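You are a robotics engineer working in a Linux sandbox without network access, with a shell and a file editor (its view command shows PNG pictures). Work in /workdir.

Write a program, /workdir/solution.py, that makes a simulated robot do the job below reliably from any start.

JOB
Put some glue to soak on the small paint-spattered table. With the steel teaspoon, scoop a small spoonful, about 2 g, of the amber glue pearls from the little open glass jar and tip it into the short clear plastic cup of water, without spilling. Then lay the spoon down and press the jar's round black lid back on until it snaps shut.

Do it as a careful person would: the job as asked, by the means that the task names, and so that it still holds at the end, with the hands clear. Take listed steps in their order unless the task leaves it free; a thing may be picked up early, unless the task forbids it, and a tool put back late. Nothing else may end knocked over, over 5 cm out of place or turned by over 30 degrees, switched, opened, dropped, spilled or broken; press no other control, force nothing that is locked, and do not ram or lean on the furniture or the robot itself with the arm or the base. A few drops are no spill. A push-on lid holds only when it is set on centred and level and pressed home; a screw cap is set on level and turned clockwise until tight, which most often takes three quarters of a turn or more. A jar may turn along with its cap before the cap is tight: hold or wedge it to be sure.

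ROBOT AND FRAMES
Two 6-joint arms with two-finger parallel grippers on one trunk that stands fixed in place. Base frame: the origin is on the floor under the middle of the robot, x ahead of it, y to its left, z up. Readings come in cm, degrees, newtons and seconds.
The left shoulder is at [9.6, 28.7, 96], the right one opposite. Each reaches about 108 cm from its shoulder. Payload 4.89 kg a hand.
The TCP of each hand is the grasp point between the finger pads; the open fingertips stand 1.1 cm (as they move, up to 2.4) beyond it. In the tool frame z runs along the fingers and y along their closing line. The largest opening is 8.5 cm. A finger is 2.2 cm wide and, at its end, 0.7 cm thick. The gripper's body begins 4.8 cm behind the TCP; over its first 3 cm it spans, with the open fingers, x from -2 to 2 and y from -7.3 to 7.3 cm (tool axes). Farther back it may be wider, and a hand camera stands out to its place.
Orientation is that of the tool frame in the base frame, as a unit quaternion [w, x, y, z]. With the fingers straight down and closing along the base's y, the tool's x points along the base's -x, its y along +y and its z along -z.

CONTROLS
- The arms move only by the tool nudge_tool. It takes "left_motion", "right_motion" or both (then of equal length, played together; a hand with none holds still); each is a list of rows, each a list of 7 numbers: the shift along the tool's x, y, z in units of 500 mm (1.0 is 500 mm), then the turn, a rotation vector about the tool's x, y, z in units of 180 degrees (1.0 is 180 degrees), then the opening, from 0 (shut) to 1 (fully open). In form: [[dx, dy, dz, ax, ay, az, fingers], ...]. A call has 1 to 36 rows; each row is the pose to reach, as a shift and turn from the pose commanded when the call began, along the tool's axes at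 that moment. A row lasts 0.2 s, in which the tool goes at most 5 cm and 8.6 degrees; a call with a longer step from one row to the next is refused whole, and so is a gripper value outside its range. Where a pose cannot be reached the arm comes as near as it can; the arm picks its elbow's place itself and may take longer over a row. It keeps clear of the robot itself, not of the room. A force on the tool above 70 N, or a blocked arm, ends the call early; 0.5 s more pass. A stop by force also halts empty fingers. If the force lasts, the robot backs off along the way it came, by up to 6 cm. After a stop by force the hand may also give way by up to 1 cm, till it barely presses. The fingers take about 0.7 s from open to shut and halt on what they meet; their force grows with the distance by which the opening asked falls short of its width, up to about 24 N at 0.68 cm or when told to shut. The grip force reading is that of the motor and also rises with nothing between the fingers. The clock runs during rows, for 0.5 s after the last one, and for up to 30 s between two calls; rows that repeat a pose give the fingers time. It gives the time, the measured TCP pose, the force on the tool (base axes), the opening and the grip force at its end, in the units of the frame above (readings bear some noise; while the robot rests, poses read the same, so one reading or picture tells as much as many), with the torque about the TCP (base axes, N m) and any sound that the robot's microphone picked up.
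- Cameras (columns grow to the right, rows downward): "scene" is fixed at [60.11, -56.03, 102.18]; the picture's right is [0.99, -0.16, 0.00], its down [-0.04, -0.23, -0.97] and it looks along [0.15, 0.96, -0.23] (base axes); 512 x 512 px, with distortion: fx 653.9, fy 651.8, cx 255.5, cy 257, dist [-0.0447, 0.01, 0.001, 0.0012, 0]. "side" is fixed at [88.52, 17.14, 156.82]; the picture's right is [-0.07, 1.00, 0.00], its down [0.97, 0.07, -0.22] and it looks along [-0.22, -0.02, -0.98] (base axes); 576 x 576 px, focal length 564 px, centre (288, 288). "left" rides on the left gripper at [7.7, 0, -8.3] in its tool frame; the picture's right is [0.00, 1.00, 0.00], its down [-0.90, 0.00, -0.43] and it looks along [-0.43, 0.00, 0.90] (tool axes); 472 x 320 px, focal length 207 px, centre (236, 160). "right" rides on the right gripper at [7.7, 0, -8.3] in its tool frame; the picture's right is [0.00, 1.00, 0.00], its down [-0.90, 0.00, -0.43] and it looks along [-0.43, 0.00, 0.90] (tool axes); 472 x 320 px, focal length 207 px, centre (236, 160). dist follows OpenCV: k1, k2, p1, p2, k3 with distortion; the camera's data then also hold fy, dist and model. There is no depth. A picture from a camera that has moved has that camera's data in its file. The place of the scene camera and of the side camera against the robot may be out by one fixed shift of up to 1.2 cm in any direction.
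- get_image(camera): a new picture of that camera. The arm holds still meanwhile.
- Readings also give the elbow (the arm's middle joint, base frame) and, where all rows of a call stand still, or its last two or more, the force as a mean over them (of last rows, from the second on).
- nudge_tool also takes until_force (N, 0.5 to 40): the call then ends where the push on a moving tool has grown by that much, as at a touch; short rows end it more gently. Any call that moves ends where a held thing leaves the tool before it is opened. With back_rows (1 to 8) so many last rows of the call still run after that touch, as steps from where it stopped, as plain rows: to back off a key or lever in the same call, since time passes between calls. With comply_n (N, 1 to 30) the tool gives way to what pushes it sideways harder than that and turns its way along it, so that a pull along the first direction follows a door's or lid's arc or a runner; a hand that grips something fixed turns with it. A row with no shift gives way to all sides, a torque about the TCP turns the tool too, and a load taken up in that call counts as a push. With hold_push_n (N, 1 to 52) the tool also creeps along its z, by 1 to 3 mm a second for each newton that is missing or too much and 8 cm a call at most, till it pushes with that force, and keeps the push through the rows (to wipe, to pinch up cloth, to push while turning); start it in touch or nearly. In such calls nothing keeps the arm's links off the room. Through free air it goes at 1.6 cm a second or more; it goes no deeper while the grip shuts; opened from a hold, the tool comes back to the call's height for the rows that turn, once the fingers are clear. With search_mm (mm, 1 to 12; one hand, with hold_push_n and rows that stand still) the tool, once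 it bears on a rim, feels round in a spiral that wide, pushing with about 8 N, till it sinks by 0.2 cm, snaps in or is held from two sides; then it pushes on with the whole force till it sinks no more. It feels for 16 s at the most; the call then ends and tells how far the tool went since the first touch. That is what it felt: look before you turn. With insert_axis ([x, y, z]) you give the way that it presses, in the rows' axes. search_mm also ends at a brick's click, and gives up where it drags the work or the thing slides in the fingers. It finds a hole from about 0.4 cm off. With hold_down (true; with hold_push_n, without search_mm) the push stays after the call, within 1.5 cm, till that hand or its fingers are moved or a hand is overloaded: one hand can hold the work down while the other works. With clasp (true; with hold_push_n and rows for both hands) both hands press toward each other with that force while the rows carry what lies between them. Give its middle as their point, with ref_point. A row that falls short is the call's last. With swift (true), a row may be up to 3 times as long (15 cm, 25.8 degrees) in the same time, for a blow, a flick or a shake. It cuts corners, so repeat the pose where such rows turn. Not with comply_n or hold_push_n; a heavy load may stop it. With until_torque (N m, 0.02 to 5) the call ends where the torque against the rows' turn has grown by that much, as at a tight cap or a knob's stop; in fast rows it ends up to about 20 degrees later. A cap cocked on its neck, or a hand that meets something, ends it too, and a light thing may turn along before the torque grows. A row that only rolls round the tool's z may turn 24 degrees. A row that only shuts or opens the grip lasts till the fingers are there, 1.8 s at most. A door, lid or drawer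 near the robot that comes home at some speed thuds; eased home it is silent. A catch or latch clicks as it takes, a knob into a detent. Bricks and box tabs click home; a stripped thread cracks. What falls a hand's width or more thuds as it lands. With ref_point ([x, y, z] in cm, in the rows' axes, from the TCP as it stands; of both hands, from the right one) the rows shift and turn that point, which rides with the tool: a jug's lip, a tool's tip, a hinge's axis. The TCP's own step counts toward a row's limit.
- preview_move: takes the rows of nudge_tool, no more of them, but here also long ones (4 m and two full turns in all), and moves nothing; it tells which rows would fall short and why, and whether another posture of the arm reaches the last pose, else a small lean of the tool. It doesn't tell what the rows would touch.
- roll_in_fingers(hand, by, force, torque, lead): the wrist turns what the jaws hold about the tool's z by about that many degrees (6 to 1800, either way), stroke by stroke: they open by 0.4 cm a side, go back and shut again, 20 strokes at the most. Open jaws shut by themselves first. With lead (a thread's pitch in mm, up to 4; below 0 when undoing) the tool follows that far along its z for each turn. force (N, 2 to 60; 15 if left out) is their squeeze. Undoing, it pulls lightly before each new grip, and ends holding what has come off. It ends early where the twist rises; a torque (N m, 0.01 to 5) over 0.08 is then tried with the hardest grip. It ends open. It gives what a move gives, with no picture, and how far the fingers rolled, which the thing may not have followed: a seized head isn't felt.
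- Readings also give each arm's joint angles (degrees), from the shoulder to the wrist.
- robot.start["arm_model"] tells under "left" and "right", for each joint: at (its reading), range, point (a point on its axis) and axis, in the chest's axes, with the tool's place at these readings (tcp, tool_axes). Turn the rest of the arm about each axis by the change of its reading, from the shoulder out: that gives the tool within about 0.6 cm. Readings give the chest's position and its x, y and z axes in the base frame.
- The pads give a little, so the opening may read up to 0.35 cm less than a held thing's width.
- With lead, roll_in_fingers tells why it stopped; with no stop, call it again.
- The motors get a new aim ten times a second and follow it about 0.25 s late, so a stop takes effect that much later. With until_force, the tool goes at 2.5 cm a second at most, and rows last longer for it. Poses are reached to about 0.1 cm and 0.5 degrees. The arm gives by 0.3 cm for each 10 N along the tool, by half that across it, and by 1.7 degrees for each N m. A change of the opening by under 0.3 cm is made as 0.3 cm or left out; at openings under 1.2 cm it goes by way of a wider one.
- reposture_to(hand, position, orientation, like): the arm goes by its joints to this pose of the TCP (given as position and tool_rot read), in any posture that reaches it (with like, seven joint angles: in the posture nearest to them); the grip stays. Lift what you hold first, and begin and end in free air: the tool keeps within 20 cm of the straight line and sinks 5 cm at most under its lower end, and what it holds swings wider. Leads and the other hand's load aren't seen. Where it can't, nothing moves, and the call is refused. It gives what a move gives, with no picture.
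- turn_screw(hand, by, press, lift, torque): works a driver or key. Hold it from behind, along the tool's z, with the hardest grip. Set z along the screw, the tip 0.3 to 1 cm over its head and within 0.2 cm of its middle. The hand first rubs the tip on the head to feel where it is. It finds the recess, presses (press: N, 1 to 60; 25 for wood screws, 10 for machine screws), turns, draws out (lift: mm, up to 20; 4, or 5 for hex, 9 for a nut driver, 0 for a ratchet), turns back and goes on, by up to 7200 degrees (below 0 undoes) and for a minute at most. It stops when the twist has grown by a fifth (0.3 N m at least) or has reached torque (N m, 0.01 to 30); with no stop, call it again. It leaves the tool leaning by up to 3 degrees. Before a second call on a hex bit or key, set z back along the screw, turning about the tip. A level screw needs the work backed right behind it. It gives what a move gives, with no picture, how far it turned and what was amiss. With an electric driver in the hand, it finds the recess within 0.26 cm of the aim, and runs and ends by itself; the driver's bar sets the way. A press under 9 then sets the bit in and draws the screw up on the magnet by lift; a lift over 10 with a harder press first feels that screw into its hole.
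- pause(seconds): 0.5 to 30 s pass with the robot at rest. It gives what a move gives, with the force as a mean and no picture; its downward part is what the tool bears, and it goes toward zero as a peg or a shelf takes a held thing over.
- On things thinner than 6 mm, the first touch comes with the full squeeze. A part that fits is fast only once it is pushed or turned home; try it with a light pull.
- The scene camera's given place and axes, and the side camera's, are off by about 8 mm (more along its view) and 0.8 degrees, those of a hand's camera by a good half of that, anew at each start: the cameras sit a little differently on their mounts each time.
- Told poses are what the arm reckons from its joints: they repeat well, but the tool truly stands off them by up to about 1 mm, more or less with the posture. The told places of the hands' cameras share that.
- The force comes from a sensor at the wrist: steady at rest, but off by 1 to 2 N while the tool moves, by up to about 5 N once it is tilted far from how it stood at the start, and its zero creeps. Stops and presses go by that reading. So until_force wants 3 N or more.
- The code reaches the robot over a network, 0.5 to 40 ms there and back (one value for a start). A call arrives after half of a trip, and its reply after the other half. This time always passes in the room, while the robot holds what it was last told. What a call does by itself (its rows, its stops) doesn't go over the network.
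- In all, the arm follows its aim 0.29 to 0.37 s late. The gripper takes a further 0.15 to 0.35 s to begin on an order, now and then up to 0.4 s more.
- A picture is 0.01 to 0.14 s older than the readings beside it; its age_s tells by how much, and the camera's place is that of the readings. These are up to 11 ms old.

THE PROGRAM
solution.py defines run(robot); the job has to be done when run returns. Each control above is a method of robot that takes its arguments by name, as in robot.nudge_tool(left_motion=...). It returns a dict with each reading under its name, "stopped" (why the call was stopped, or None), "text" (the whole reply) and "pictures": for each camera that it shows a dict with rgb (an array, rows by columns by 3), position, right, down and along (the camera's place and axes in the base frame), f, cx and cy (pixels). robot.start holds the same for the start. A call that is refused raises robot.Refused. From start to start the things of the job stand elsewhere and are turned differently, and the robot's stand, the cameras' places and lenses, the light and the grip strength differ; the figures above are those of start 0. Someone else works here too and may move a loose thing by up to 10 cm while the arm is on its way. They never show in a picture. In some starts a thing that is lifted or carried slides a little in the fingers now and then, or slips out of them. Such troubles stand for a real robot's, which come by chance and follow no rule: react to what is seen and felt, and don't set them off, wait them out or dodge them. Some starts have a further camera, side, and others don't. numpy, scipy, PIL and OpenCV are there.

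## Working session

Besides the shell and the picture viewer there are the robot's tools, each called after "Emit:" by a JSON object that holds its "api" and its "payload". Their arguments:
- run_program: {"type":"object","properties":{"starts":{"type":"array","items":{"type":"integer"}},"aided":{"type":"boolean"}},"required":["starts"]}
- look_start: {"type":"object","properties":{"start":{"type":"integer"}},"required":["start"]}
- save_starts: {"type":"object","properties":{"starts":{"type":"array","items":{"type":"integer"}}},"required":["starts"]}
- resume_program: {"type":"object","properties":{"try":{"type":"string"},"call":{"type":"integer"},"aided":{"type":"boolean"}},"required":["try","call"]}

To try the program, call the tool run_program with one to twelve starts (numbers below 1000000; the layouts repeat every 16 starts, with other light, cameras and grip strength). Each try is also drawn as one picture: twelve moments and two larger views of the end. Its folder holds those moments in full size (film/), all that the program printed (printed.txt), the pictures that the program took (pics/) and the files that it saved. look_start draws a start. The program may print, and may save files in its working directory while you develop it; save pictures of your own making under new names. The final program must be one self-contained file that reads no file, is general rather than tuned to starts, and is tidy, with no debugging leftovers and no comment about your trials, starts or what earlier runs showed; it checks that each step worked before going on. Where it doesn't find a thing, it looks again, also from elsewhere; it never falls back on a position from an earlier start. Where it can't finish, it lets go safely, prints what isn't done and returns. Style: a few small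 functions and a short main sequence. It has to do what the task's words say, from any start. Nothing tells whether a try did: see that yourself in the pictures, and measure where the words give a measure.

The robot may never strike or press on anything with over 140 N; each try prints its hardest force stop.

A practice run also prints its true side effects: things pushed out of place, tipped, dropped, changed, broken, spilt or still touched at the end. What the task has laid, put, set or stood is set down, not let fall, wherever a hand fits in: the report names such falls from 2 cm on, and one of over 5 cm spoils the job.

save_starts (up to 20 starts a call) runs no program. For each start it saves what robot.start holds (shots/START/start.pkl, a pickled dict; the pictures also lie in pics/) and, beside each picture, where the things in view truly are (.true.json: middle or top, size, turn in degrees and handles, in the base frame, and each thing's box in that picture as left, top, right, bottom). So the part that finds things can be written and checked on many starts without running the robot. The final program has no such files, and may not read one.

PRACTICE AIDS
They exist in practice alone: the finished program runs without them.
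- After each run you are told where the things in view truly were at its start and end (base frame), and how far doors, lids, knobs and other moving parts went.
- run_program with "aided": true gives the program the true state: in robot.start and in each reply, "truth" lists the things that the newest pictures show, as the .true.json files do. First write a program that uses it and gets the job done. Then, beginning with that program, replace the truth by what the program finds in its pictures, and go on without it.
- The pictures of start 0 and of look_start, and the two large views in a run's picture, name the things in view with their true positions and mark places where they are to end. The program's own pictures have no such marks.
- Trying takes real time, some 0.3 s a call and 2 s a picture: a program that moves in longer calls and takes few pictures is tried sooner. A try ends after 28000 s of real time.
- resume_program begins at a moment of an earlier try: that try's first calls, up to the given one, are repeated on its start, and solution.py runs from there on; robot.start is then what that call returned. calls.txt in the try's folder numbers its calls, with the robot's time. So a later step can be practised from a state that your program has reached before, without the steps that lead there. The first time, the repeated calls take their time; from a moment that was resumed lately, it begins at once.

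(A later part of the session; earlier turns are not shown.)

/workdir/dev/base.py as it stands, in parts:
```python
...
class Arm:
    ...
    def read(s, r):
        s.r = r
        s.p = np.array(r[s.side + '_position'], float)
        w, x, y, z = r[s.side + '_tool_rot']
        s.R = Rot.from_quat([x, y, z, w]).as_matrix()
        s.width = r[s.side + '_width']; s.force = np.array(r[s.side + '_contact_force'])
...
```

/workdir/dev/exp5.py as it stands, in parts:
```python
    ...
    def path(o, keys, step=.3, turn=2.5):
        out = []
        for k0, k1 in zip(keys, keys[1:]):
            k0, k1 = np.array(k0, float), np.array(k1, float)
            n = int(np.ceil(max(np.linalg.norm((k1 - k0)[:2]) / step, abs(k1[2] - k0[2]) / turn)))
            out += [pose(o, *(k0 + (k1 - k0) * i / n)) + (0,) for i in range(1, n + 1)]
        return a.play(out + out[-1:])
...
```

```bash
cd /workdir; cat > dev/per.py <<'E'
import itertools
import cv2
import numpy as np
from scipy.optimize import least_squares
from scipy.spatial.transform import Rotation


class View:
    """One picture of the hand camera, with its place corrected by `fix`."""

    def __init__(self, picture, fix=np.zeros(6)):
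        self.picture = picture
        self.rgb = picture['rgb']
        self.focal = picture['f']
        self.middle = np.array([picture['cx'], picture['cy']]) - 0.5
        axes = np.array([picture['right'], picture['down'], picture['along']]).T
        self.origin = picture['position'] + axes @ fix[:3]
        self.axes = axes @ Rotation.from_rotvec(fix[3:6]).as_matrix()

    def project(self, points):
        q = (points - self.origin) @ self.axes
        return q[..., :2] / np.maximum(q[..., 2:], 0.1) * self.focal + self.middle

    def on_plane(self, pixels, z):
        rays = np.c_[(pixels - self.middle) / self.focal, np.ones(len(pixels))] @ self.axes.T
        return self.origin + rays * ((z - self.origin[2]) / rays[:, 2:])


def calibrate(pictures, z=66.0):
    sift = cv2.SIFT_create(1500, contrastThreshold=0.02, enable_precise_upscale=True)
    found = [sift.detectAndCompute(cv2.cvtColor(p['rgb'], cv2.COLOR_RGB2GRAY), None) for p in pictures]
    pairs = []
    for i, j in itertools.combinations(range(len(pictures)), 2):
        good = [a for a, b in cv2.BFMatcher().knnMatch(found[i][1], found[j][1], k=2) if a.distance < 0.75 * b.distance]
        u = np.array([found[i][0][m.queryIdx].pt for m in good]).reshape(-1, 2)
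        v = np.array([found[j][0][m.trainIdx].pt for m in good]).reshape(-1, 2)
        near = np.linalg.norm(View(pictures[i]).on_plane(u, z) - View(pictures[j]).on_plane(v, z), axis=1) < 3
        pairs.append((i, j, u[near], v[near]))

    def misfit(x):
        views = [View(p, x) for p in pictures]
        return np.concatenate([(views[i].on_plane(u, x[6]) - views[j].on_plane(v, x[6]))[:, :2].ravel() for i, j, u, v in pairs])

    x = np.r_[np.zeros(6), z]
    for scale in (0.5, 0.1, 0.04):
        x = least_squares(misfit, x, loss='cauchy', f_scale=scale, x_scale=[1, 1, 1, .03, .03, .03, 1]).x
    return x, misfit(x)
E
cat > dev/calall.py <<'E'
import sys,pickle,glob,time; sys.path.insert(0,'dev')
from per import *
D={}
for f in sorted(glob.glob('runs/01[01]_start*/shots.pkl')):
    k=int(f.split('start')[1].split('/')[0]); S=pickle.load(open(f,'rb'))
    t=time.time(); x,e=calibrate([s[1] for s in S[:6]]); t=time.time()-t
    x2,e2=calibrate([s[1] for s in S[4:]])
    print(k,'%.1fs'%t,len(e)//2,(abs(e)<.1).mean().round(2),np.round(x[:3],2),np.round(np.degrees(x[3:6]),2),x[6].round(2),'|',np.round(x2[:3],2),np.round(np.degrees(x2[3:6]),2),x2[6].round(2), S[0][1]['f'])
    D[k]=(S,x)
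pickle.dump(D,open('dev/D.pkl','wb'))
E
python3 dev/calall.py
```

```text
17 1.6s 3481 0.82 [-0.07 -0.08 -0.28] [-0.08 -0.38  0.35] 66.1 | [ 0.18 -0.13 -0.3 ] [-0.04 -0.44  0.46] 66.06 206.6
18 1.4s 4024 0.86 [ 0.16 -0.6  -0.6 ] [0.   0.19 0.39] 66.08 | [ 1.41 -0.61 -0.59] [0.05 0.11 0.4 ] 66.02 206.6
19 1.4s 4242 0.86 [-0.25  0.57  0.84] [ 0.29 -0.    0.08] 66.0 | [-0.51  0.59  0.86] [ 0.1  -0.05  0.06] 66.07 206.6
20 3.0s 3547 0.85 [-0.02  0.49  0.63] [-0.12 -0.06  0.15] 66.09 | [-2.16  0.39  0.64] [-0.11 -0.13  0.12] 66.07 206.6
21 3.3s 3407 0.85 [-0.1   0.52  0.91] [-0.03 -0.38 -0.24] 66.11 | [-0.77  0.44  0.88] [-0.05 -0.41 -0.25] 66.08 206.6
22 3.0s 3782 0.85 [ 0.14  0.1  -0.8 ] [-0.01  0.14  0.29] 66.2 | [-1.11  0.02 -0.8 ] [-0.09  0.17  0.22] 66.19 206.6
23 2.8s 3208 0.86 [0.3  0.04 0.29] [-0.37 -0.12 -0.23] 66.09 | [-0.65  0.01  0.31] [-0.44 -0.17 -0.26] 66.08 206.6
27 2.7s 3367 0.84 [-0.27  0.33  0.73] [ 0.13  0.18 -0.09] 66.1 | [-1.06  0.11  0.72] [ 0.05  0.22 -0.07] 66.0 206.6
24 2.7s 3967 0.85 [0.4  0.49 0.14] [-0.3  -0.35 -0.42] 66.01 | [3.01 0.52 0.1 ] [-0.41 -0.47 -0.49] 66.03 206.6
25 2.7s 3625 0.85 [-0.05  0.05  0.11] [0.05 0.16 0.01] 66.12 | [0.04 0.01 0.11] [ 0.02  0.13 -0.04] 66.09 206.6
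26 2.6s 4149 0.84 [ 0.15 -0.06  0.21] [0.11 0.04 0.16] 66.07 | [ 1.43 -0.01  0.19] [0.12 0.21 0.24] 66.03 206.6
28 1.8s 3847 0.84 [-0.15 -0.17 -0.21] [0.31 0.15 0.08] 65.97 | [-0.72 -0.19 -0.2 ] [0.16 0.19 0.13] 66.01 206.6
29 1.5s 4245 0.85 [ 0.57  0.13 -0.45] [ 0.25 -0.16 -0.44] 66.05 | [-0.75  0.1  -0.5 ] [ 0.37 -0.05 -0.46] 66.01 206.6
30 1.4s 3816 0.88 [ 0.39 -0.13 -0.4 ] [-0.08  0.15 -0.53] 66.08 | [-1.3  -0.13 -0.43] [-0.09  0.12 -0.48] 66.03 206.6
31 1.8s 4087 0.85 [-0.13  0.15 -0.02] [-0.19 -0.13  0.09] 66.08 | [1.54 0.17 0.07] [-0.38 -0.02  0.02] 66.14 206.6
```

```bash
cd /workdir; cat > dev/show.py <<'E'
import sys,pickle; sys.path.insert(0,'dev')
from per import *
D=pickle.load(open('dev/D.pkl','rb'))
def rect(v,c,half,z,res):
    g=np.arange(-half,half,res); X,Y=np.meshgrid(g,g,indexing='ij')
    uv=v.project(np.dstack([c[0]+X,c[1]+Y,np.full_like(X,z)])).astype(np.float32)
    return cv2.remap(v.rgb,uv[...,0],uv[...,1],cv2.INTER_CUBIC)
def gam(im): return (255*(im/255)**.7).astype(np.uint8)[...,::-1].copy()
if __name__=='__main__':
    name,z,half,r=sys.argv[1],float(sys.argv[2]),float(sys.argv[3]),float(sys.argv[4]); ids=eval(sys.argv[5]); ks=eval(sys.argv[6]); res=half*2/ (1800//len(ids))
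    rows=[]
    for k in ks:
        S,x=D[k]; c=S[-1][5][name]['centre']; row=[]
        for i in ids:
            im=gam(rect(View(S[i][1],x),c,half,z,res)); n=im.shape[0]
            for a in np.arange(0,360,30): cv2.circle(im,(int(round(n/2+r/res*np.cos(np.radians(a)))),int(round(n/2+r/res*np.sin(np.radians(a))))),1,(0,255,0),-1)
            row.append(im)
        rows.append(np.hstack(row))
    cv2.imwrite('v.png',np.vstack(rows))
E
python3 dev/show.py 'glue pearls jar' 71 5.5 3.4 '[2,5,9,10,11,12]' '[17,19,22,27]'
```

```text
(no output)
```

View /workdir/v.png

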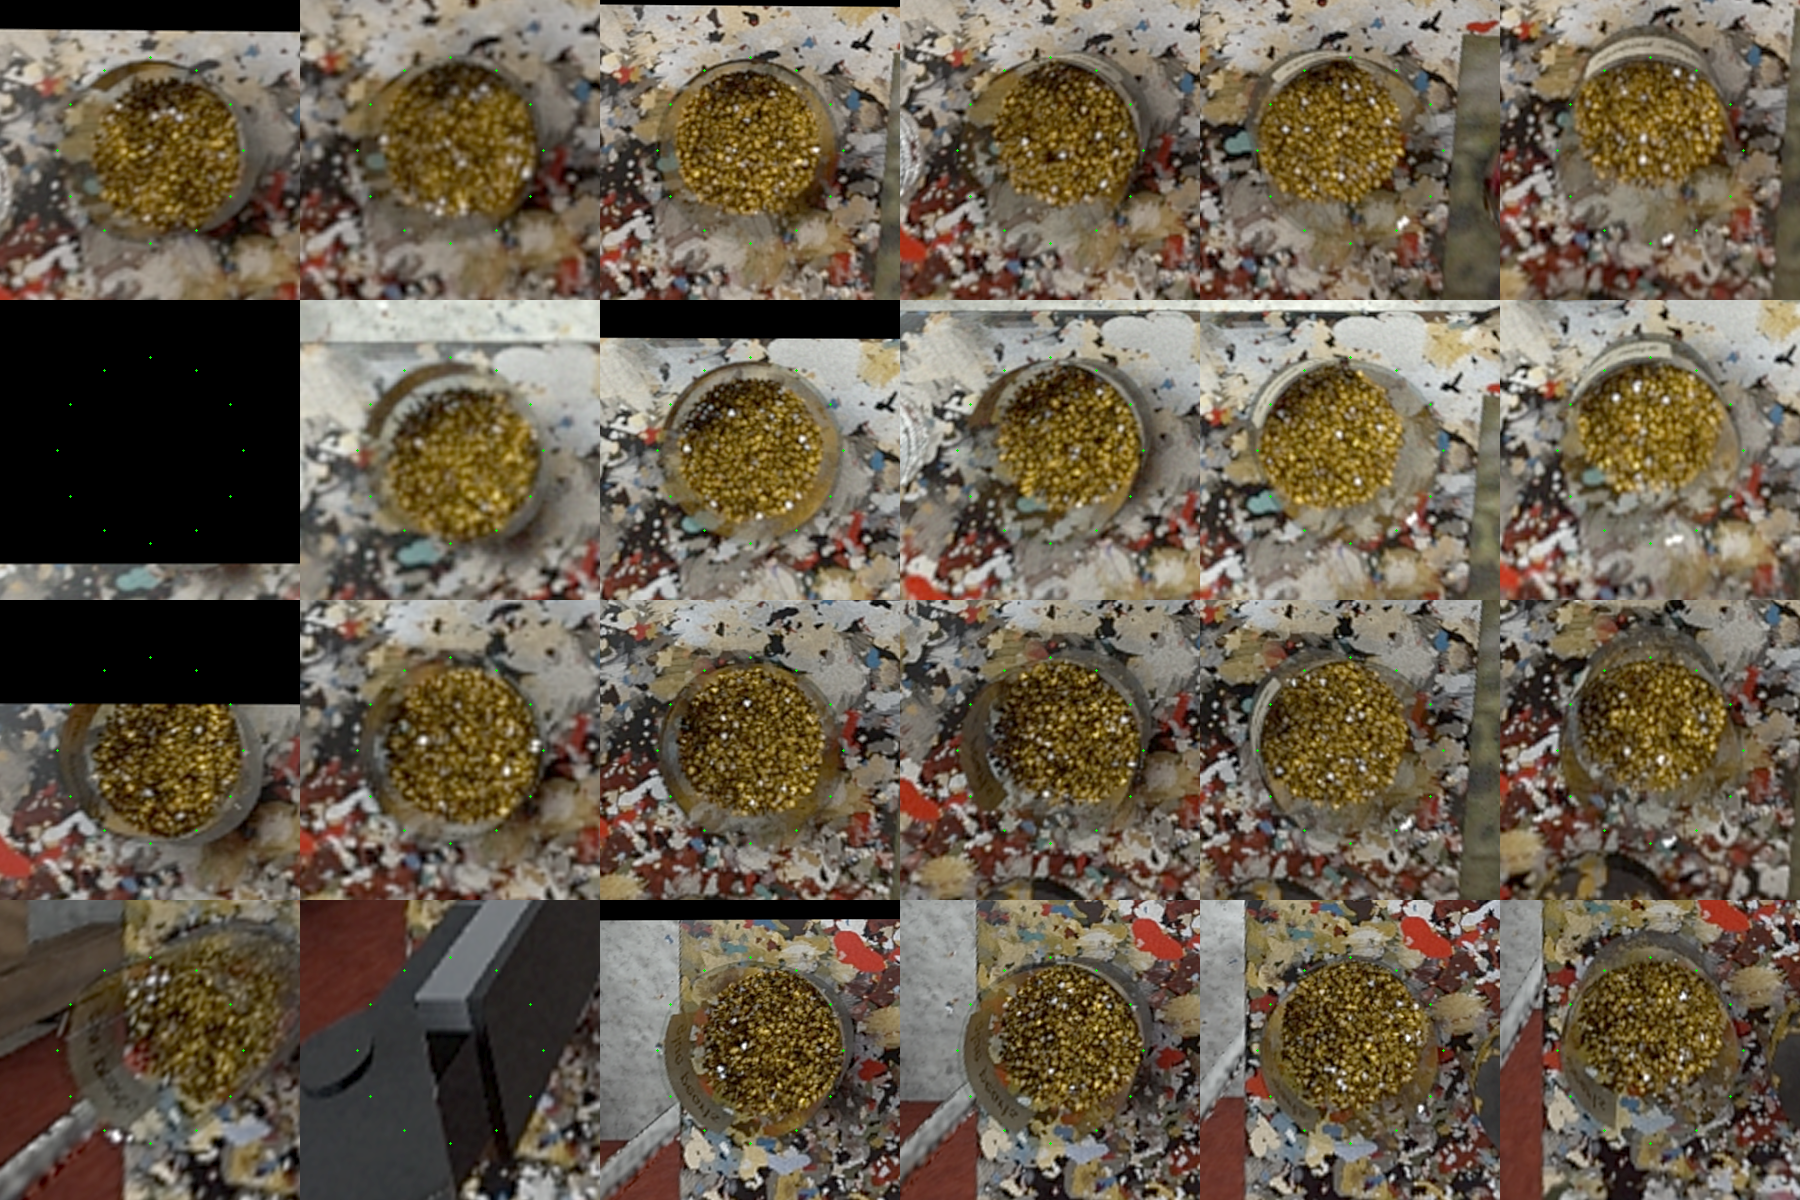

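```bash
cd /workdir; python3 dev/show.py 'glue pearls lid' 67.1 6 3.65 '[0,1,2,3,5,9,13,14]' '[18,19,22,27,30]'; cp v.png v2.png;  python3 dev/show.py 'teaspoon' 67.2 9 8.5 '[0,1,2,5,6,8]' '[20,24,26,27]'
```

```text
(no output)
```

View /workdir/v2.png

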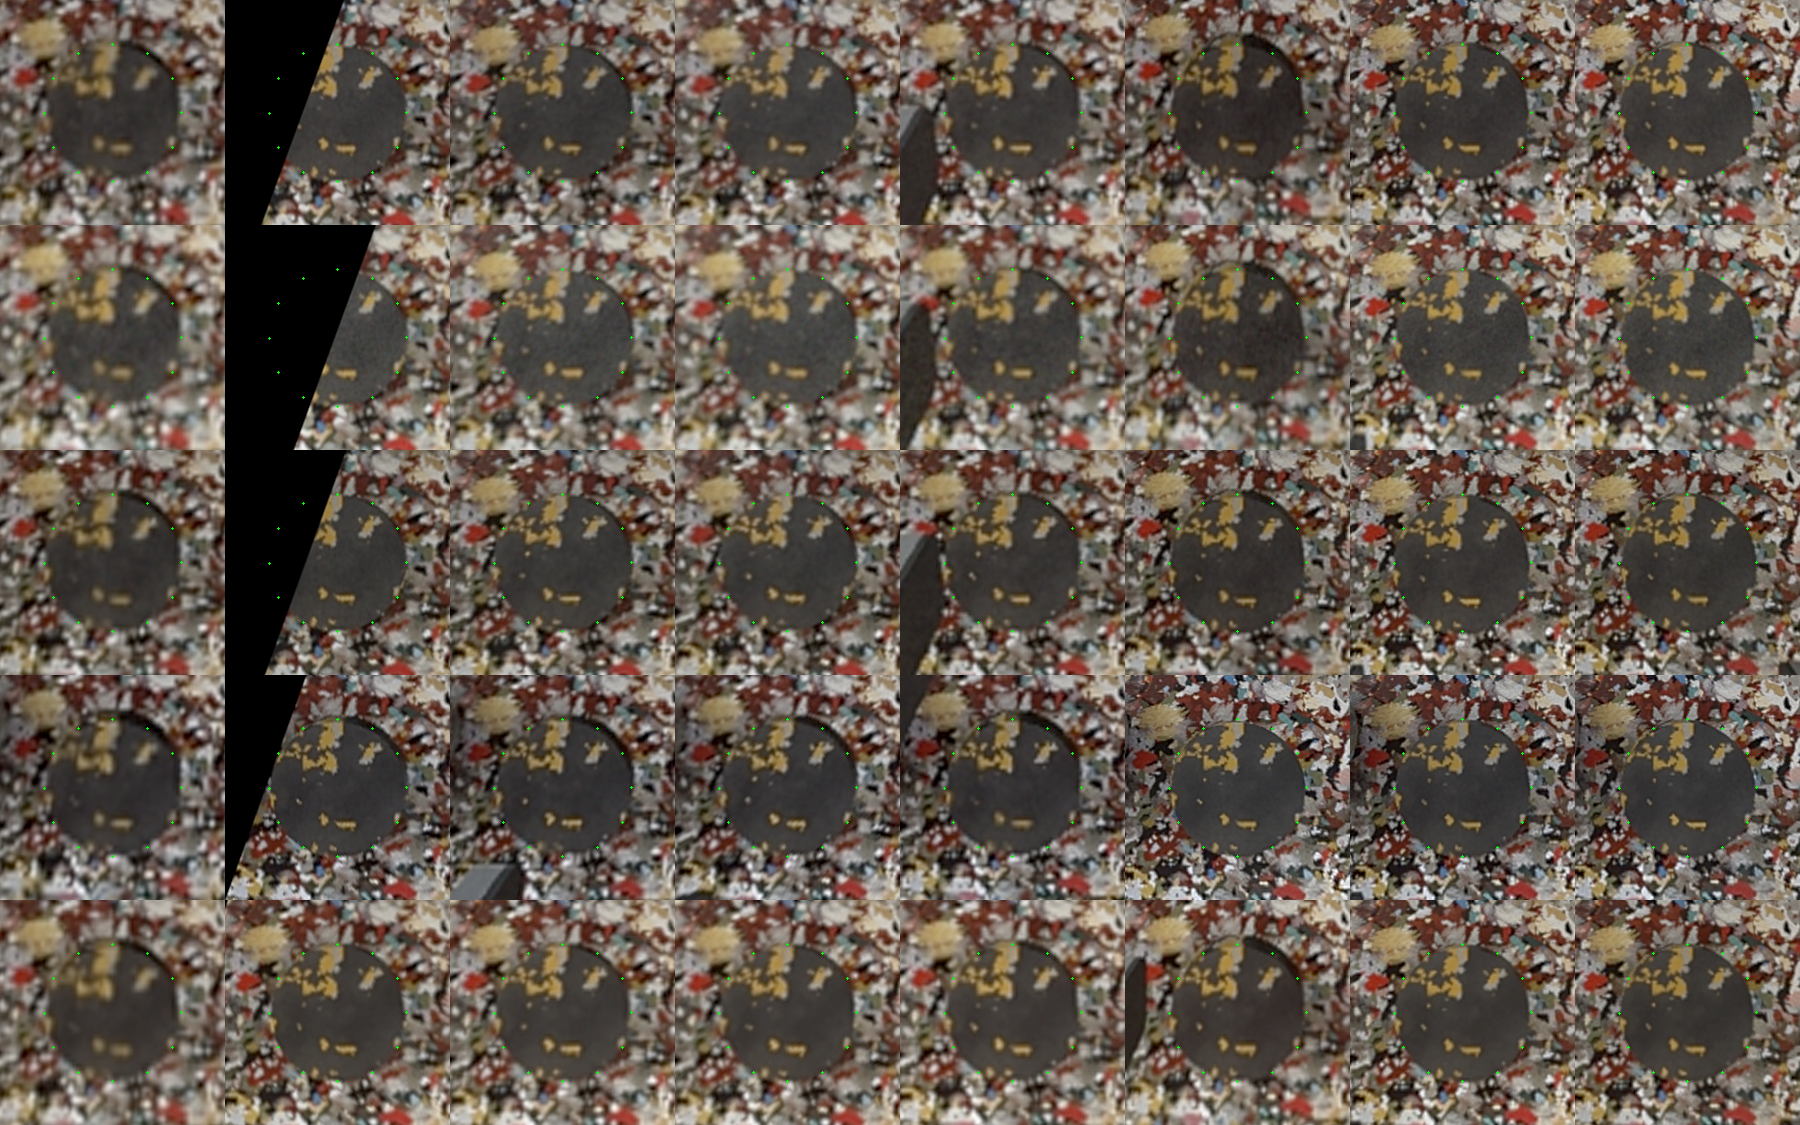

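View /workdir/v.png

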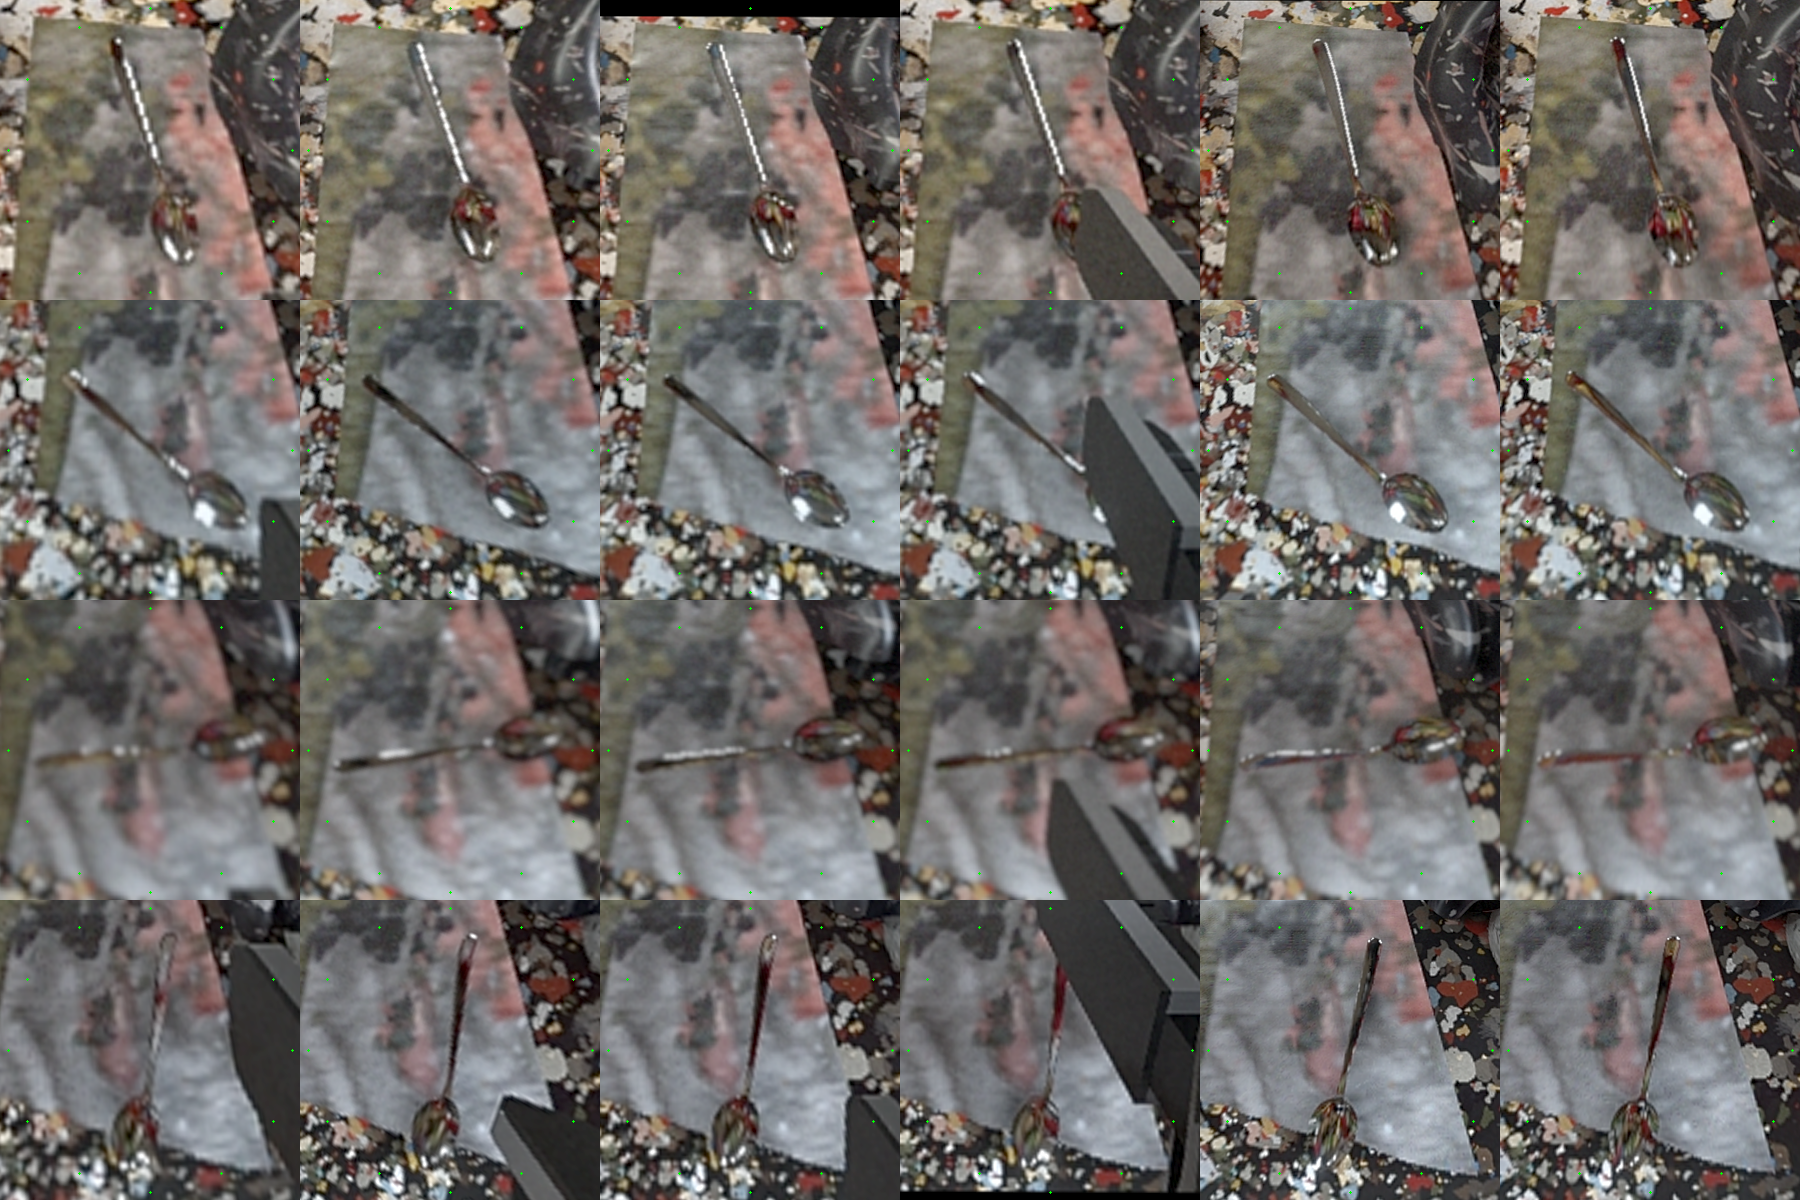

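```bash
cd /workdir; cat >> dev/per.py <<'E'


def clear_mask(shape, holding):
    rows, cols = np.indices(shape)
    aside = np.abs(cols - shape[1] / 2)
    if holding == 'spoon':
        return (rows < 185) & (aside > 45)
    if holding == 'lid':
        return rows < 140
    return (rows < 188) | ((aside < 60) & (rows < 300))


def top_map(views, feature, centre, half, cell, z):
    """A feature of the views, drawn as from above on the plane at height z and averaged."""
    steps = np.arange(-round(half / cell), round(half / cell) + 1) * cell
    x, y = np.meshgrid(centre[0] + steps, centre[1] + steps, indexing='ij')
    total = count = 0
    for view in views:
        pixels = view.project(np.dstack([x, y, np.full_like(x, z)])).astype(np.float32)
        image = cv2.remap(view.rgb.astype(np.float32), pixels, None, cv2.INTER_LINEAR, borderMode=cv2.BORDER_REPLICATE)
        seen = cv2.remap(view.clear.astype(np.float32), pixels, None, cv2.INTER_NEAREST)
        total = total + feature(image, cell) * seen
        count = count + seen
    return total / np.maximum(count, len(views) / 2), np.dstack([x, y])


def blur(image, sigma):
    return cv2.GaussianBlur(image, (0, 0), sigma)


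def white(image, cell):
    return np.log(image.min(axis=2) + 20)


def amber(image, cell):
    r, g, b = blur(image, 0.08 / cell).transpose(2, 0, 1)
    return np.clip(((g - b) / (g + b + 10) - 0.25) * 5, 0, 1) * (r > g) * (r < 1.9 * g)


def slopes(image, cell):
    level = blur(np.log(image + 20), 0.06 / cell)
    return (np.gradient(level, axis=0) + 1j * np.gradient(level, axis=1)) / cell


def plain_dark(image, cell):
    busy = blur(np.abs(slopes(image, cell)).mean(axis=2), 0.1 / cell)
    tint = np.ptp(image, axis=2) / (image.mean(axis=2) + 20)
    return np.exp(-(busy / 0.5) ** 2 - (tint / 0.25) ** 2 - (image.mean(axis=2) / 90) ** 4)


def edges(image, cell):
    s = slopes(image, cell)
    power = (np.abs(s) ** 2).mean(axis=2)
    return (s ** 2).mean(axis=2) / (blur(power, 0.15 / cell) + 0.5 ** 2)


def ring_kernel(cell, plus, minus):
    n = int(max(minus[-1]) / cell) + 1
    r = np.hypot(*np.mgrid[-n:n + 1, -n:n + 1]) * cell
    band = lambda bands: sum(np.clip(np.minimum(r - a, b - r) / cell + 0.5, 0, 1) for a, b in bands)
    return (band(plus) / band(plus).sum() - band(minus) / band(minus).sum()).astype(np.float32)


ROUND = {'cup': (white, 7.8, [(3.35, 3.65)], [(2.9, 3.2), (3.8, 4.1)]),
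         'jar': (amber, 2.3, [(1.5, 2.9)], [(3.0, 4.2)]),
         'lid': (plain_dark, 1.1, [(2.0, 3.5)], [(3.5, 4.6)])}


def find_round(views, name, table, centre, reach, cell):
    feature, height, plus, minus = ROUND[name]
    field, places = top_map(views, feature, centre, reach + 5, cell, table + height)
    score = cv2.filter2D(field.astype(np.float32), -1, ring_kernel(cell, plus, minus))
    score[np.abs(places - centre[:2]).max(axis=2) > reach] = 0
    best = np.unravel_index(score.argmax(), score.shape)
    return places[best], score[best], score, places, field
E
cat > dev/t1.py <<'E'
import sys,pickle,time; sys.path.insert(0,'dev')
from per import *
D=pickle.load(open('dev/D.pkl','rb'))
N={'cup':'plastic water cup','jar':'glue pearls jar','lid':'glue pearls lid'}
def mk(p,x,h=None):
    v=View(p,x); v.clear=clear_mask(v.rgb.shape[:2],h); return v
if __name__=='__main__':
  ims=[]
  for k,(S,x) in D.items():
    V=[mk(s[1],x) for s in S]; out=[]
    for n in N:
        t=np.array(S[-1][5][N[n]]['centre'][:2])
        c,s,sc,pl,f=find_round(V[:6],n,x[6],np.array([80,27]),25,.15)
        s2=sc[np.linalg.norm(pl-t,axis=2)>3].max()
        out.append('%s %5.2f %5.2f s %.2f/%.2f'%(n,*(c-t),s,s2))
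        if k in (19,27): ims.append(np.clip((f-(3 if n=='cup' else 0))/(2.6 if n=='cup' else 1),0,1)*255)
    print(k,' | '.join(out))
  cv2.imwrite('v.png',np.vstack([np.hstack(ims[:3]),np.hstack(ims[3:])]).astype(np.uint8))
E
time python3 dev/t1.py
```

```text
17 cup  0.00 -0.10 s 0.39/0.24 | jar  0.20 -0.10 s 0.65/0.12 | lid -0.05 -0.10 s 0.31/0.18
18 cup  0.15 -0.05 s 0.33/0.29 | jar  0.25 -0.05 s 0.62/0.10 | lid  0.00 -0.10 s 0.38/0.19
19 cup 26.70  9.10 s 0.29/0.29 | jar  0.20  0.10 s 0.67/0.11 | lid  0.00  0.05 s 0.34/0.14
20 cup  0.15 -0.10 s 0.33/0.32 | jar  0.05  0.00 s 0.73/0.10 | lid -0.05 -0.10 s 0.27/0.18
21 cup  0.10 -0.20 s 0.39/0.31 | jar  0.05 -0.05 s 0.58/0.13 | lid -0.05 -0.10 s 0.37/0.22
22 cup  0.10  0.00 s 0.30/0.29 | jar  0.05  0.00 s 0.66/0.11 | lid -0.15 -0.10 s 0.39/0.19
23 cup  0.15  0.00 s 0.38/0.28 | jar  0.05  0.10 s 0.62/0.09 | lid -0.05  0.05 s 0.33/0.21
27 cup  0.15 -0.10 s 0.37/0.30 | jar -0.25  0.20 s 0.41/0.13 | lid -0.10  0.05 s 0.42/0.15
24 cup  0.05  0.20 s 0.33/0.22 | jar  0.10  0.20 s 0.61/0.10 | lid -0.15  0.20 s 0.42/0.17
25 cup  0.10 -0.15 s 0.40/0.24 | jar  0.20 -0.10 s 0.69/0.13 | lid -0.05 -0.10 s 0.26/0.21
26 cup  0.05 -0.20 s 0.33/0.23 | jar  0.10 -0.10 s 0.66/0.11 | lid -0.15 -0.10 s 0.36/0.16
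28 cup  0.20 -0.10 s 0.35/0.25 | jar  0.25  0.20 s 0.69/0.11 | lid -0.05  0.05 s 0.37/0.18
29 cup  0.00  0.00 s 0.42/0.28 | jar  0.15  0.00 s 0.68/0.10 | lid -0.05  0.05 s 0.40/0.17
30 cup  0.10 -0.10 s 0.43/0.23 | jar  0.20 -0.05 s 0.77/0.15 | lid -0.05 -0.15 s 0.32/0.17
31 cup  0.15  0.00 s 0.27/0.22 | jar  0.00  0.05 s 0.65/0.14 | lid -0.05  0.00 s 0.35/0.17
real	0m21.340s
user	0m17.674s
sys	0m3.885s
```

View /workdir/v.png

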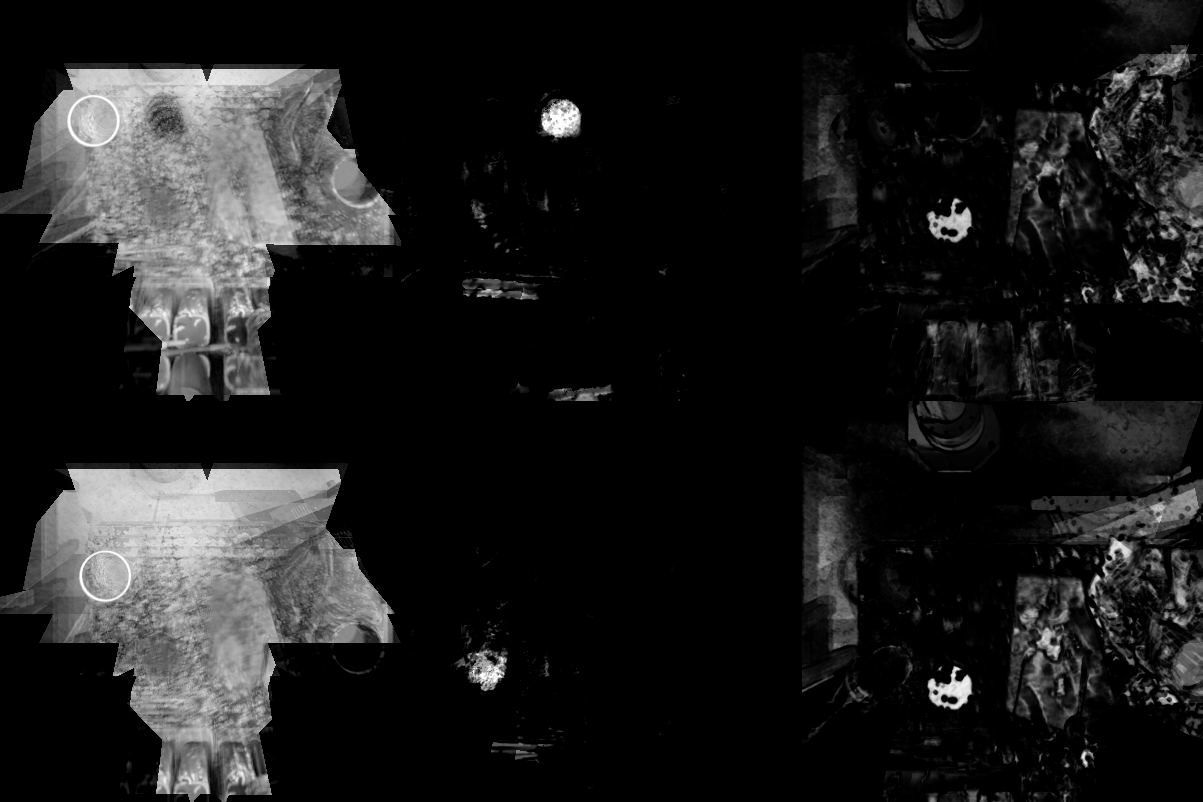

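```bash
cd /workdir; python3 - <<'E'
import re
s=open('dev/per.py').read()
s=s.replace("""    return np.log(image.min(axis=2) + 20)
""","""    size = 2 * round(0.45 / cell) + 1
    level = np.log(image.min(axis=2) + 20)
    return np.minimum(cv2.morphologyEx(level, cv2.MORPH_TOPHAT, np.ones((size, size))), 0.6) * (level > 4.8)
""")
open('dev/per.py','w').write(s)
E
cat > dev/t2.py <<'E'
import sys; sys.path.insert(0,'dev')
from t1 import *
np.set_printoptions(linewidth=200,precision=2,suppress=True)
for n,ids,zs in (('cup',[0,1,2,3,4,5],(7.6,7.8,8)),('cup',[9,10,11,12],(7.6,7.8,8)),('jar',[9],(2.3,)),('jar',[9,10,11,12],(1.5,1.9,2.3,2.6)),('jar',[0,1,2,3,4,5],(1.5,1.9,2.3)),('lid',[13,14],(1.1,))):
  for z in zs:
    P=[]
    for k,(S,x) in D.items():
        V=[mk(S[i][1],x) for i in ids]; t=np.array(S[-1][5][N[n]]['centre'][:2])
        f,pl=top_map(V,ROUND[n][0],t,5,.06,66+z); r=np.linalg.norm(pl-t,axis=2)
        P.append([f[(r>a)&(r<a+.1)].mean() for a in np.arange(2.4,4.4,.1)])
    print(n,len(ids),z,np.mean(P,0))
print(' '*10,np.arange(2.45,4.4,.1))
E
python3 dev/t2.py
```

```text
cup 6 7.6 [0.14 0.13 0.12 0.11 0.09 0.09 0.08 0.08 0.11 0.17 0.26 0.34 0.44 0.47 0.39 0.3  0.23 0.16 0.11 0.08 0.07]
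cup 6 7.8 [0.13 0.12 0.11 0.1  0.09 0.08 0.08 0.07 0.08 0.12 0.26 0.46 0.56 0.55 0.42 0.26 0.14 0.08 0.06 0.06 0.06]
cup 6 8 [0.12 0.11 0.1  0.09 0.09 0.08 0.08 0.08 0.1  0.17 0.33 0.48 0.55 0.52 0.39 0.2  0.08 0.06 0.06 0.06 0.06]
cup 4 7.6 [0.11 0.11 0.1  0.09 0.08 0.07 0.07 0.07 0.09 0.13 0.19 0.25 0.29 0.29 0.26 0.2  0.15 0.11 0.08 0.06 0.06]
cup 4 7.8 [0.1  0.1  0.09 0.09 0.08 0.07 0.07 0.06 0.06 0.09 0.18 0.3  0.39 0.38 0.27 0.16 0.09 0.06 0.05 0.05 0.05]
cup 4 8 [0.1  0.09 0.09 0.08 0.08 0.07 0.07 0.07 0.08 0.11 0.2  0.32 0.37 0.35 0.24 0.12 0.07 0.06 0.05 0.05 0.05]
jar 1 2.3 [0.78 0.77 0.76 0.74 0.69 0.58 0.42 0.29 0.22 0.18 0.14 0.12 0.11 0.09 0.08 0.05 0.03 0.01 0.01 0.   0.  ]
jar 4 1.5 [0.69 0.66 0.63 0.6  0.57 0.53 0.47 0.4  0.32 0.24 0.18 0.13 0.1  0.07 0.06 0.05 0.04 0.03 0.03 0.02 0.02]
jar 4 1.9 [0.72 0.68 0.64 0.61 0.57 0.5  0.41 0.31 0.23 0.16 0.11 0.08 0.06 0.05 0.05 0.04 0.03 0.02 0.02 0.01 0.01]
jar 4 2.3 [0.74 0.7  0.65 0.6  0.54 0.44 0.32 0.2  0.14 0.1  0.07 0.06 0.05 0.04 0.04 0.03 0.02 0.02 0.01 0.01 0.01]
jar 4 2.6 [0.74 0.7  0.65 0.59 0.49 0.36 0.23 0.15 0.11 0.08 0.06 0.05 0.05 0.04 0.03 0.02 0.02 0.01 0.01 0.01 0.01]
jar 6 1.5 [0.67 0.64 0.6  0.56 0.5  0.42 0.32 0.23 0.16 0.11 0.07 0.05 0.04 0.03 0.03 0.02 0.02 0.02 0.02 0.01 0.01]
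jar 6 1.9 [0.69 0.66 0.61 0.55 0.48 0.38 0.27 0.17 0.11 0.07 0.05 0.04 0.03 0.02 0.02 0.02 0.02 0.02 0.01 0.01 0.01]
jar 6 2.3 [0.7  0.66 0.6  0.53 0.44 0.32 0.21 0.12 0.08 0.05 0.04 0.03 0.02 0.02 0.02 0.02 0.02 0.01 0.01 0.01 0.  ]
lid 2 1.1 [0.46 0.49 0.52 0.53 0.51 0.51 0.48 0.44 0.36 0.22 0.08 0.02 0.   0.   0.   0.   0.   0.   0.   0.   0.  ]
           [2.45 2.55 2.65 2.75 2.85 2.95 3.05 3.15 3.25 3.35 3.45 3.55 3.65 3.75 3.85 3.95 4.05 4.15 4.25 4.35]
```

```bash
cd /workdir; python3 - <<'E'
s=open('dev/per.py').read()
s=s[:s.index('def ring_kernel')]+'''
ROUND = {'cup': (white, 7.85, [(3.5, 3.9, 1), (3.0, 3.35, -0.5), (4.05, 4.4, -0.5)]),
         'jar': (amber, 2.3, [(1.0, 2.95, 1), (3.05, 4.0, -1)]),
         'lid': (plain_dark, 1.1, [(1.5, 3.4, 1), (3.5, 4.6, -2)])}


def find_round(views, name, table, centre, reach, cell):
    feature, height, bands = ROUND[name]
    field, places = top_map(views, feature, centre, reach + 5, cell, table + height)
    n = int(5 / cell)
    r = np.hypot(*np.mgrid[-n:n + 1, -n:n + 1]) * cell
    rings = [(np.clip(np.minimum(r - a, b - r) / cell + 0.5, 0, 1), weight) for a, b, weight in bands]
    score = cv2.filter2D(field.astype(np.float32), -1, sum(ring * weight / ring.sum() for ring, weight in rings))
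    score[np.abs(places - centre[:2]).max(axis=2) > reach] = 0
    best = np.unravel_index(score.argmax(), score.shape)
    return places[best], score[best], score, places, field


def spoon_parts():
    """Outline of the spoon in its own plane: (height index, points, edge normals), as complex numbers."""
    def stem(a, b):
        u = np.linspace(a, b, 30)
        half = np.interp(u, [-4, -1, 2], [0.42, 0.28, 0.22])
        return np.r_[u + 1j * half, u - 1j * half, u], np.full(90, 1j)
    def bowl(a, b):
        t = np.radians(np.linspace(a, b, 40))
        normal = 1.4 * np.cos(t) + 2.2j * np.sin(t)
        return 4.8 + 2.2 * np.cos(t) + 1.4j * np.sin(t), normal / np.abs(normal)
    return [(0, *stem(-6.8, -3)), (1, *stem(-3, 2)), (1, *bowl(0, 90)), (1, *bowl(90, 165)), (1, *bowl(-90, 0)), (1, *bowl(-165, -90))]


def find_spoon(views, table, centre, reach, cell, yaws):
    maps = [top_map(views, edges, centre, reach + 8, cell, table + z) for z in (0.65, 1.45)]
    fields = [np.dstack([m.real, m.imag]).astype(np.float32) for m, _ in maps]
    n, edge = int(7.5 / cell), round(8 / cell)
    out = []
    for yaw in yaws:
        turn = np.exp(1j * np.radians(yaw))
        parts = []
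        for level, points, normals in spoon_parts():
            kernel = np.zeros((2 * n + 1, 2 * n + 1), complex)
            at = points * turn / cell
            np.add.at(kernel, (np.rint(at.real).astype(int) + n, np.rint(at.imag).astype(int) + n), (normals * turn) ** 2 / len(at))
            parts.append((cv2.filter2D(fields[level][..., 0], -1, kernel.real) + cv2.filter2D(fields[level][..., 1], -1, kernel.imag))[edge:-edge, edge:-edge])
        out.append(parts)
    return np.array(out), maps[0][1][edge:-edge, edge:-edge], maps[1][0]
'''
open('dev/per.py','w').write(s)
E
cat > dev/t3.py <<'E'
import sys; sys.path.insert(0,'dev')
from t1 import *
np.set_printoptions(linewidth=200,precision=2,suppress=True)
yaws=np.arange(0,360,4); ims=[]
for k,(S,x) in D.items():
    V=[mk(s[1],x) for s in S]; T=S[-1][5]['teaspoon']; t=np.array(T['centre'][:2]); t0=time.time()
    P,pl,f=find_spoon(V[:6],x[6],np.array([82,30]),20,.15,yaws)
    near=(np.linalg.norm(pl-t,axis=2)<1.5)[None]&(abs((yaws-T['yaw']+180)%360-180)<10)[:,None,None]
    o=[]
    for sc in (P.mean(1),P.min(1),np.minimum(P[:,:2].mean(1),P[:,2:].mean(1)),np.sqrt(np.maximum(P,0)).mean(1)**2):
        i=np.unravel_index((sc*near).argmax(),sc.shape); j=np.unravel_index((sc*~near).argmax(),sc.shape)
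        o.append('%.2f/%.2f'%(sc[i],sc[j]))
    print(k,'%.1fs'%(time.time()-t0),o,pl[i[1:]]-t,(yaws[i[0]]-T['yaw']+180)%360-180,P[i[0],:,i[1],i[2]],'2nd',pl[j[1:]]-t,(yaws[j[0]]-T['yaw']+180)%360-180,P[j[0],:,j[1],j[2]])
    if k in (20,26,27): ims.append(cv2.cvtColor(np.dstack([np.angle(f)%(2*np.pi)/np.pi*90,np.full(f.shape,255),np.clip(abs(f)*300,0,255)]).astype(np.uint8),cv2.COLOR_HSV2BGR))
cv2.imwrite('v.png',cv2.resize(np.hstack(ims),None,fx=1.6,fy=1.6))
E
python3 dev/t1.py; python3 dev/t3.py
```

```text
17 cup  0.00 -0.10 s 0.48/0.09 | jar  0.20 -0.10 s 0.67/0.12 | lid -0.05  0.05 s 0.31/0.07
18 cup  0.00 -0.05 s 0.42/0.11 | jar  0.25 -0.05 s 0.64/0.10 | lid  0.00  0.05 s 0.39/0.08
19 cup  0.00 -0.05 s 0.44/0.11 | jar  0.35  0.10 s 0.69/0.12 | lid  0.00  0.05 s 0.35/0.06
20 cup  0.00  0.05 s 0.42/0.13 | jar  0.05  0.00 s 0.72/0.10 | lid -0.05  0.05 s 0.29/0.07
21 cup  0.10  0.10 s 0.44/0.10 | jar  0.05  0.10 s 0.59/0.13 | lid  0.10  0.05 s 0.39/0.07
22 cup -0.05  0.00 s 0.44/0.09 | jar  0.05  0.00 s 0.66/0.11 | lid -0.15  0.05 s 0.41/0.08
23 cup  0.00  0.15 s 0.43/0.11 | jar  0.05  0.10 s 0.63/0.10 | lid -0.05  0.20 s 0.35/0.06
27 cup  0.00  0.05 s 0.42/0.11 | jar  0.20  0.20 s 0.42/0.14 | lid -0.10  0.05 s 0.43/0.06
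24 cup -0.10  0.35 s 0.38/0.09 | jar  0.10  0.20 s 0.64/0.10 | lid -0.15  0.35 s 0.43/0.06
25 cup  0.10  0.00 s 0.50/0.12 | jar  0.20  0.05 s 0.70/0.13 | lid -0.05  0.05 s 0.27/0.07
26 cup  0.05 -0.05 s 0.49/0.08 | jar  0.10 -0.10 s 0.67/0.11 | lid -0.15 -0.10 s 0.34/0.08
28 cup  0.05  0.05 s 0.48/0.07 | jar  0.25  0.20 s 0.70/0.11 | lid -0.05  0.05 s 0.38/0.10
29 cup  0.00  0.15 s 0.49/0.10 | jar  0.15  0.00 s 0.68/0.10 | lid -0.05  0.05 s 0.40/0.06
30 cup  0.10  0.05 s 0.49/0.09 | jar  0.20 -0.05 s 0.77/0.16 | lid -0.05  0.00 s 0.33/0.05
31 cup  0.00  0.00 s 0.45/0.08 | jar  0.00 -0.10 s 0.66/0.14 | lid -0.05  0.00 s 0.36/0.06
17 24.9s ['0.42/0.39', '0.22/0.26', '0.41/0.36', '0.40/0.38'] [0.05 0.05] 0.0 [0.43 0.42 0.69 0.17 0.42 0.37] 2nd [-2.5 10.7] -156.0 [0.3  0.28 0.45 0.53 0.2  0.59]
18 22.7s ['0.53/0.40', '0.42/0.29', '0.49/0.39', '0.50/0.39'] [ 0.   -0.05] 0.0 [0.63 0.57 0.64 0.61 0.62 0.11] 2nd [ 17.85 -22.55] -68.0 [0.54 0.41 0.26 0.3  0.39 0.49]
19 12.9s ['0.45/0.42', '0.21/0.34', '0.43/0.39', '0.43/0.41'] [0.15 0.2 ] 1.0 [0.47 0.48 0.6  0.63 0.31 0.18] 2nd [16.35 -6.1 ] -27.0 [0.44 0.56 0.54 0.46 0.37 0.17]
20 10.5s ['0.51/0.40', '0.34/0.26', '0.50/0.34', '0.50/0.37'] [-0.1  0. ] -2.0 [0.45 0.61 0.31 0.34 0.55 0.79] 2nd [1.4 5.7] 10.0 [0.3  0.28 0.41 0.67 0.15 0.58]
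21 19.3s ['0.58/0.42', '0.44/0.26', '0.48/0.37', '0.58/0.40'] [ 0.3  -0.05] 1.0 [0.44 0.5  0.45 0.83 0.55 0.73] 2nd [-7.65  9.1 ] -131.0 [0.3  0.22 0.53 0.63 0.25 0.59]
22 19.7s ['0.73/0.47', '0.62/0.34', '0.71/0.40', '0.72/0.45'] [-0.05  0.05] -1.0 [0.66 0.86 0.62 0.69 0.85 0.67] 2nd [ 18.55 -14.2 ] -105.0 [0.45 0.34 0.31 0.76 0.49 0.43]
23 19.8s ['0.67/0.52', '0.43/0.24', '0.47/0.36', '0.64/0.45'] [-0.1   0.35] -3.0 [0.36 0.54 0.76 1.23 0.67 0.46] 2nd [9.2 2.3] -175.0 [0.13 0.09 0.82 0.57 0.85 0.64]
27 19.7s ['0.73/0.42', '0.40/0.26', '0.61/0.37', '0.70/0.38'] [-0.1  0. ] 1.0 [0.54 0.68 0.32 1.04 0.72 1.08] 2nd [-9.1  2.4] 49.0 [0.16 0.22 0.57 0.49 0.2  0.85]
24 15.2s ['0.72/0.56', '0.54/0.28', '0.61/0.38', '0.71/0.47'] [-0.05  0.15] 1.0 [0.54 0.68 0.84 1.17 0.58 0.54] 2nd [5.8  7.65] -179.0 [0.08 0.09 0.48 0.6  1.04 1.06]
25 9.7s ['0.53/0.41', '0.35/0.26', '0.49/0.36', '0.51/0.39'] [0.2 0.1] 0.0 [0.5  0.67 0.59 0.34 0.34 0.68] 2nd [-7.9  8.8] 160.0 [0.3  0.32 0.51 0.55 0.18 0.58]
26 21.2s ['0.50/0.37', '0.29/0.27', '0.38/0.35', '0.47/0.36'] [ 0.  -0.2] 1.0 [0.46 0.28 0.21 0.85 0.34 0.85] 2nd [ 1.95 -8.15] -87.0 [0.25 0.16 0.46 0.29 0.53 0.56]
28 21.7s ['0.79/0.66', '0.61/0.26', '0.64/0.39', '0.79/0.50'] [0.05 0.  ] 0.0 [0.62 0.61 1.05 0.87 0.92 0.7 ] 2nd [5.6  7.65] 176.0 [0.02 0.03 0.61 0.95 0.97 1.37]
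29 21.1s ['0.62/0.41', '0.46/0.26', '0.59/0.37', '0.60/0.40'] [-0.05 -0.05] 1.0 [0.5  0.68 0.31 0.85 0.54 0.83] 2nd [-8.45  1.45] 37.0 [0.31 0.3  0.47 0.57 0.25 0.52]
30 21.2s ['0.56/0.43', '0.28/0.26', '0.47/0.33', '0.52/0.38'] [ 0.   -0.15] 2.0 [0.36 0.52 0.55 0.19 0.7  1.01] 2nd [-4.65  7.65] 18.0 [0.31 0.24 0.44 0.61 0.33 0.41]
31 20.9s ['0.55/0.41', '0.41/0.25', '0.53/0.34', '0.54/0.36'] [-0.05  0.15] 0.0 [0.5  0.55 0.41 0.43 0.53 0.89] 2nd [-9.2   4.95] 96.0 [0.19 0.26 0.47 0.62 0.26 0.49]
```

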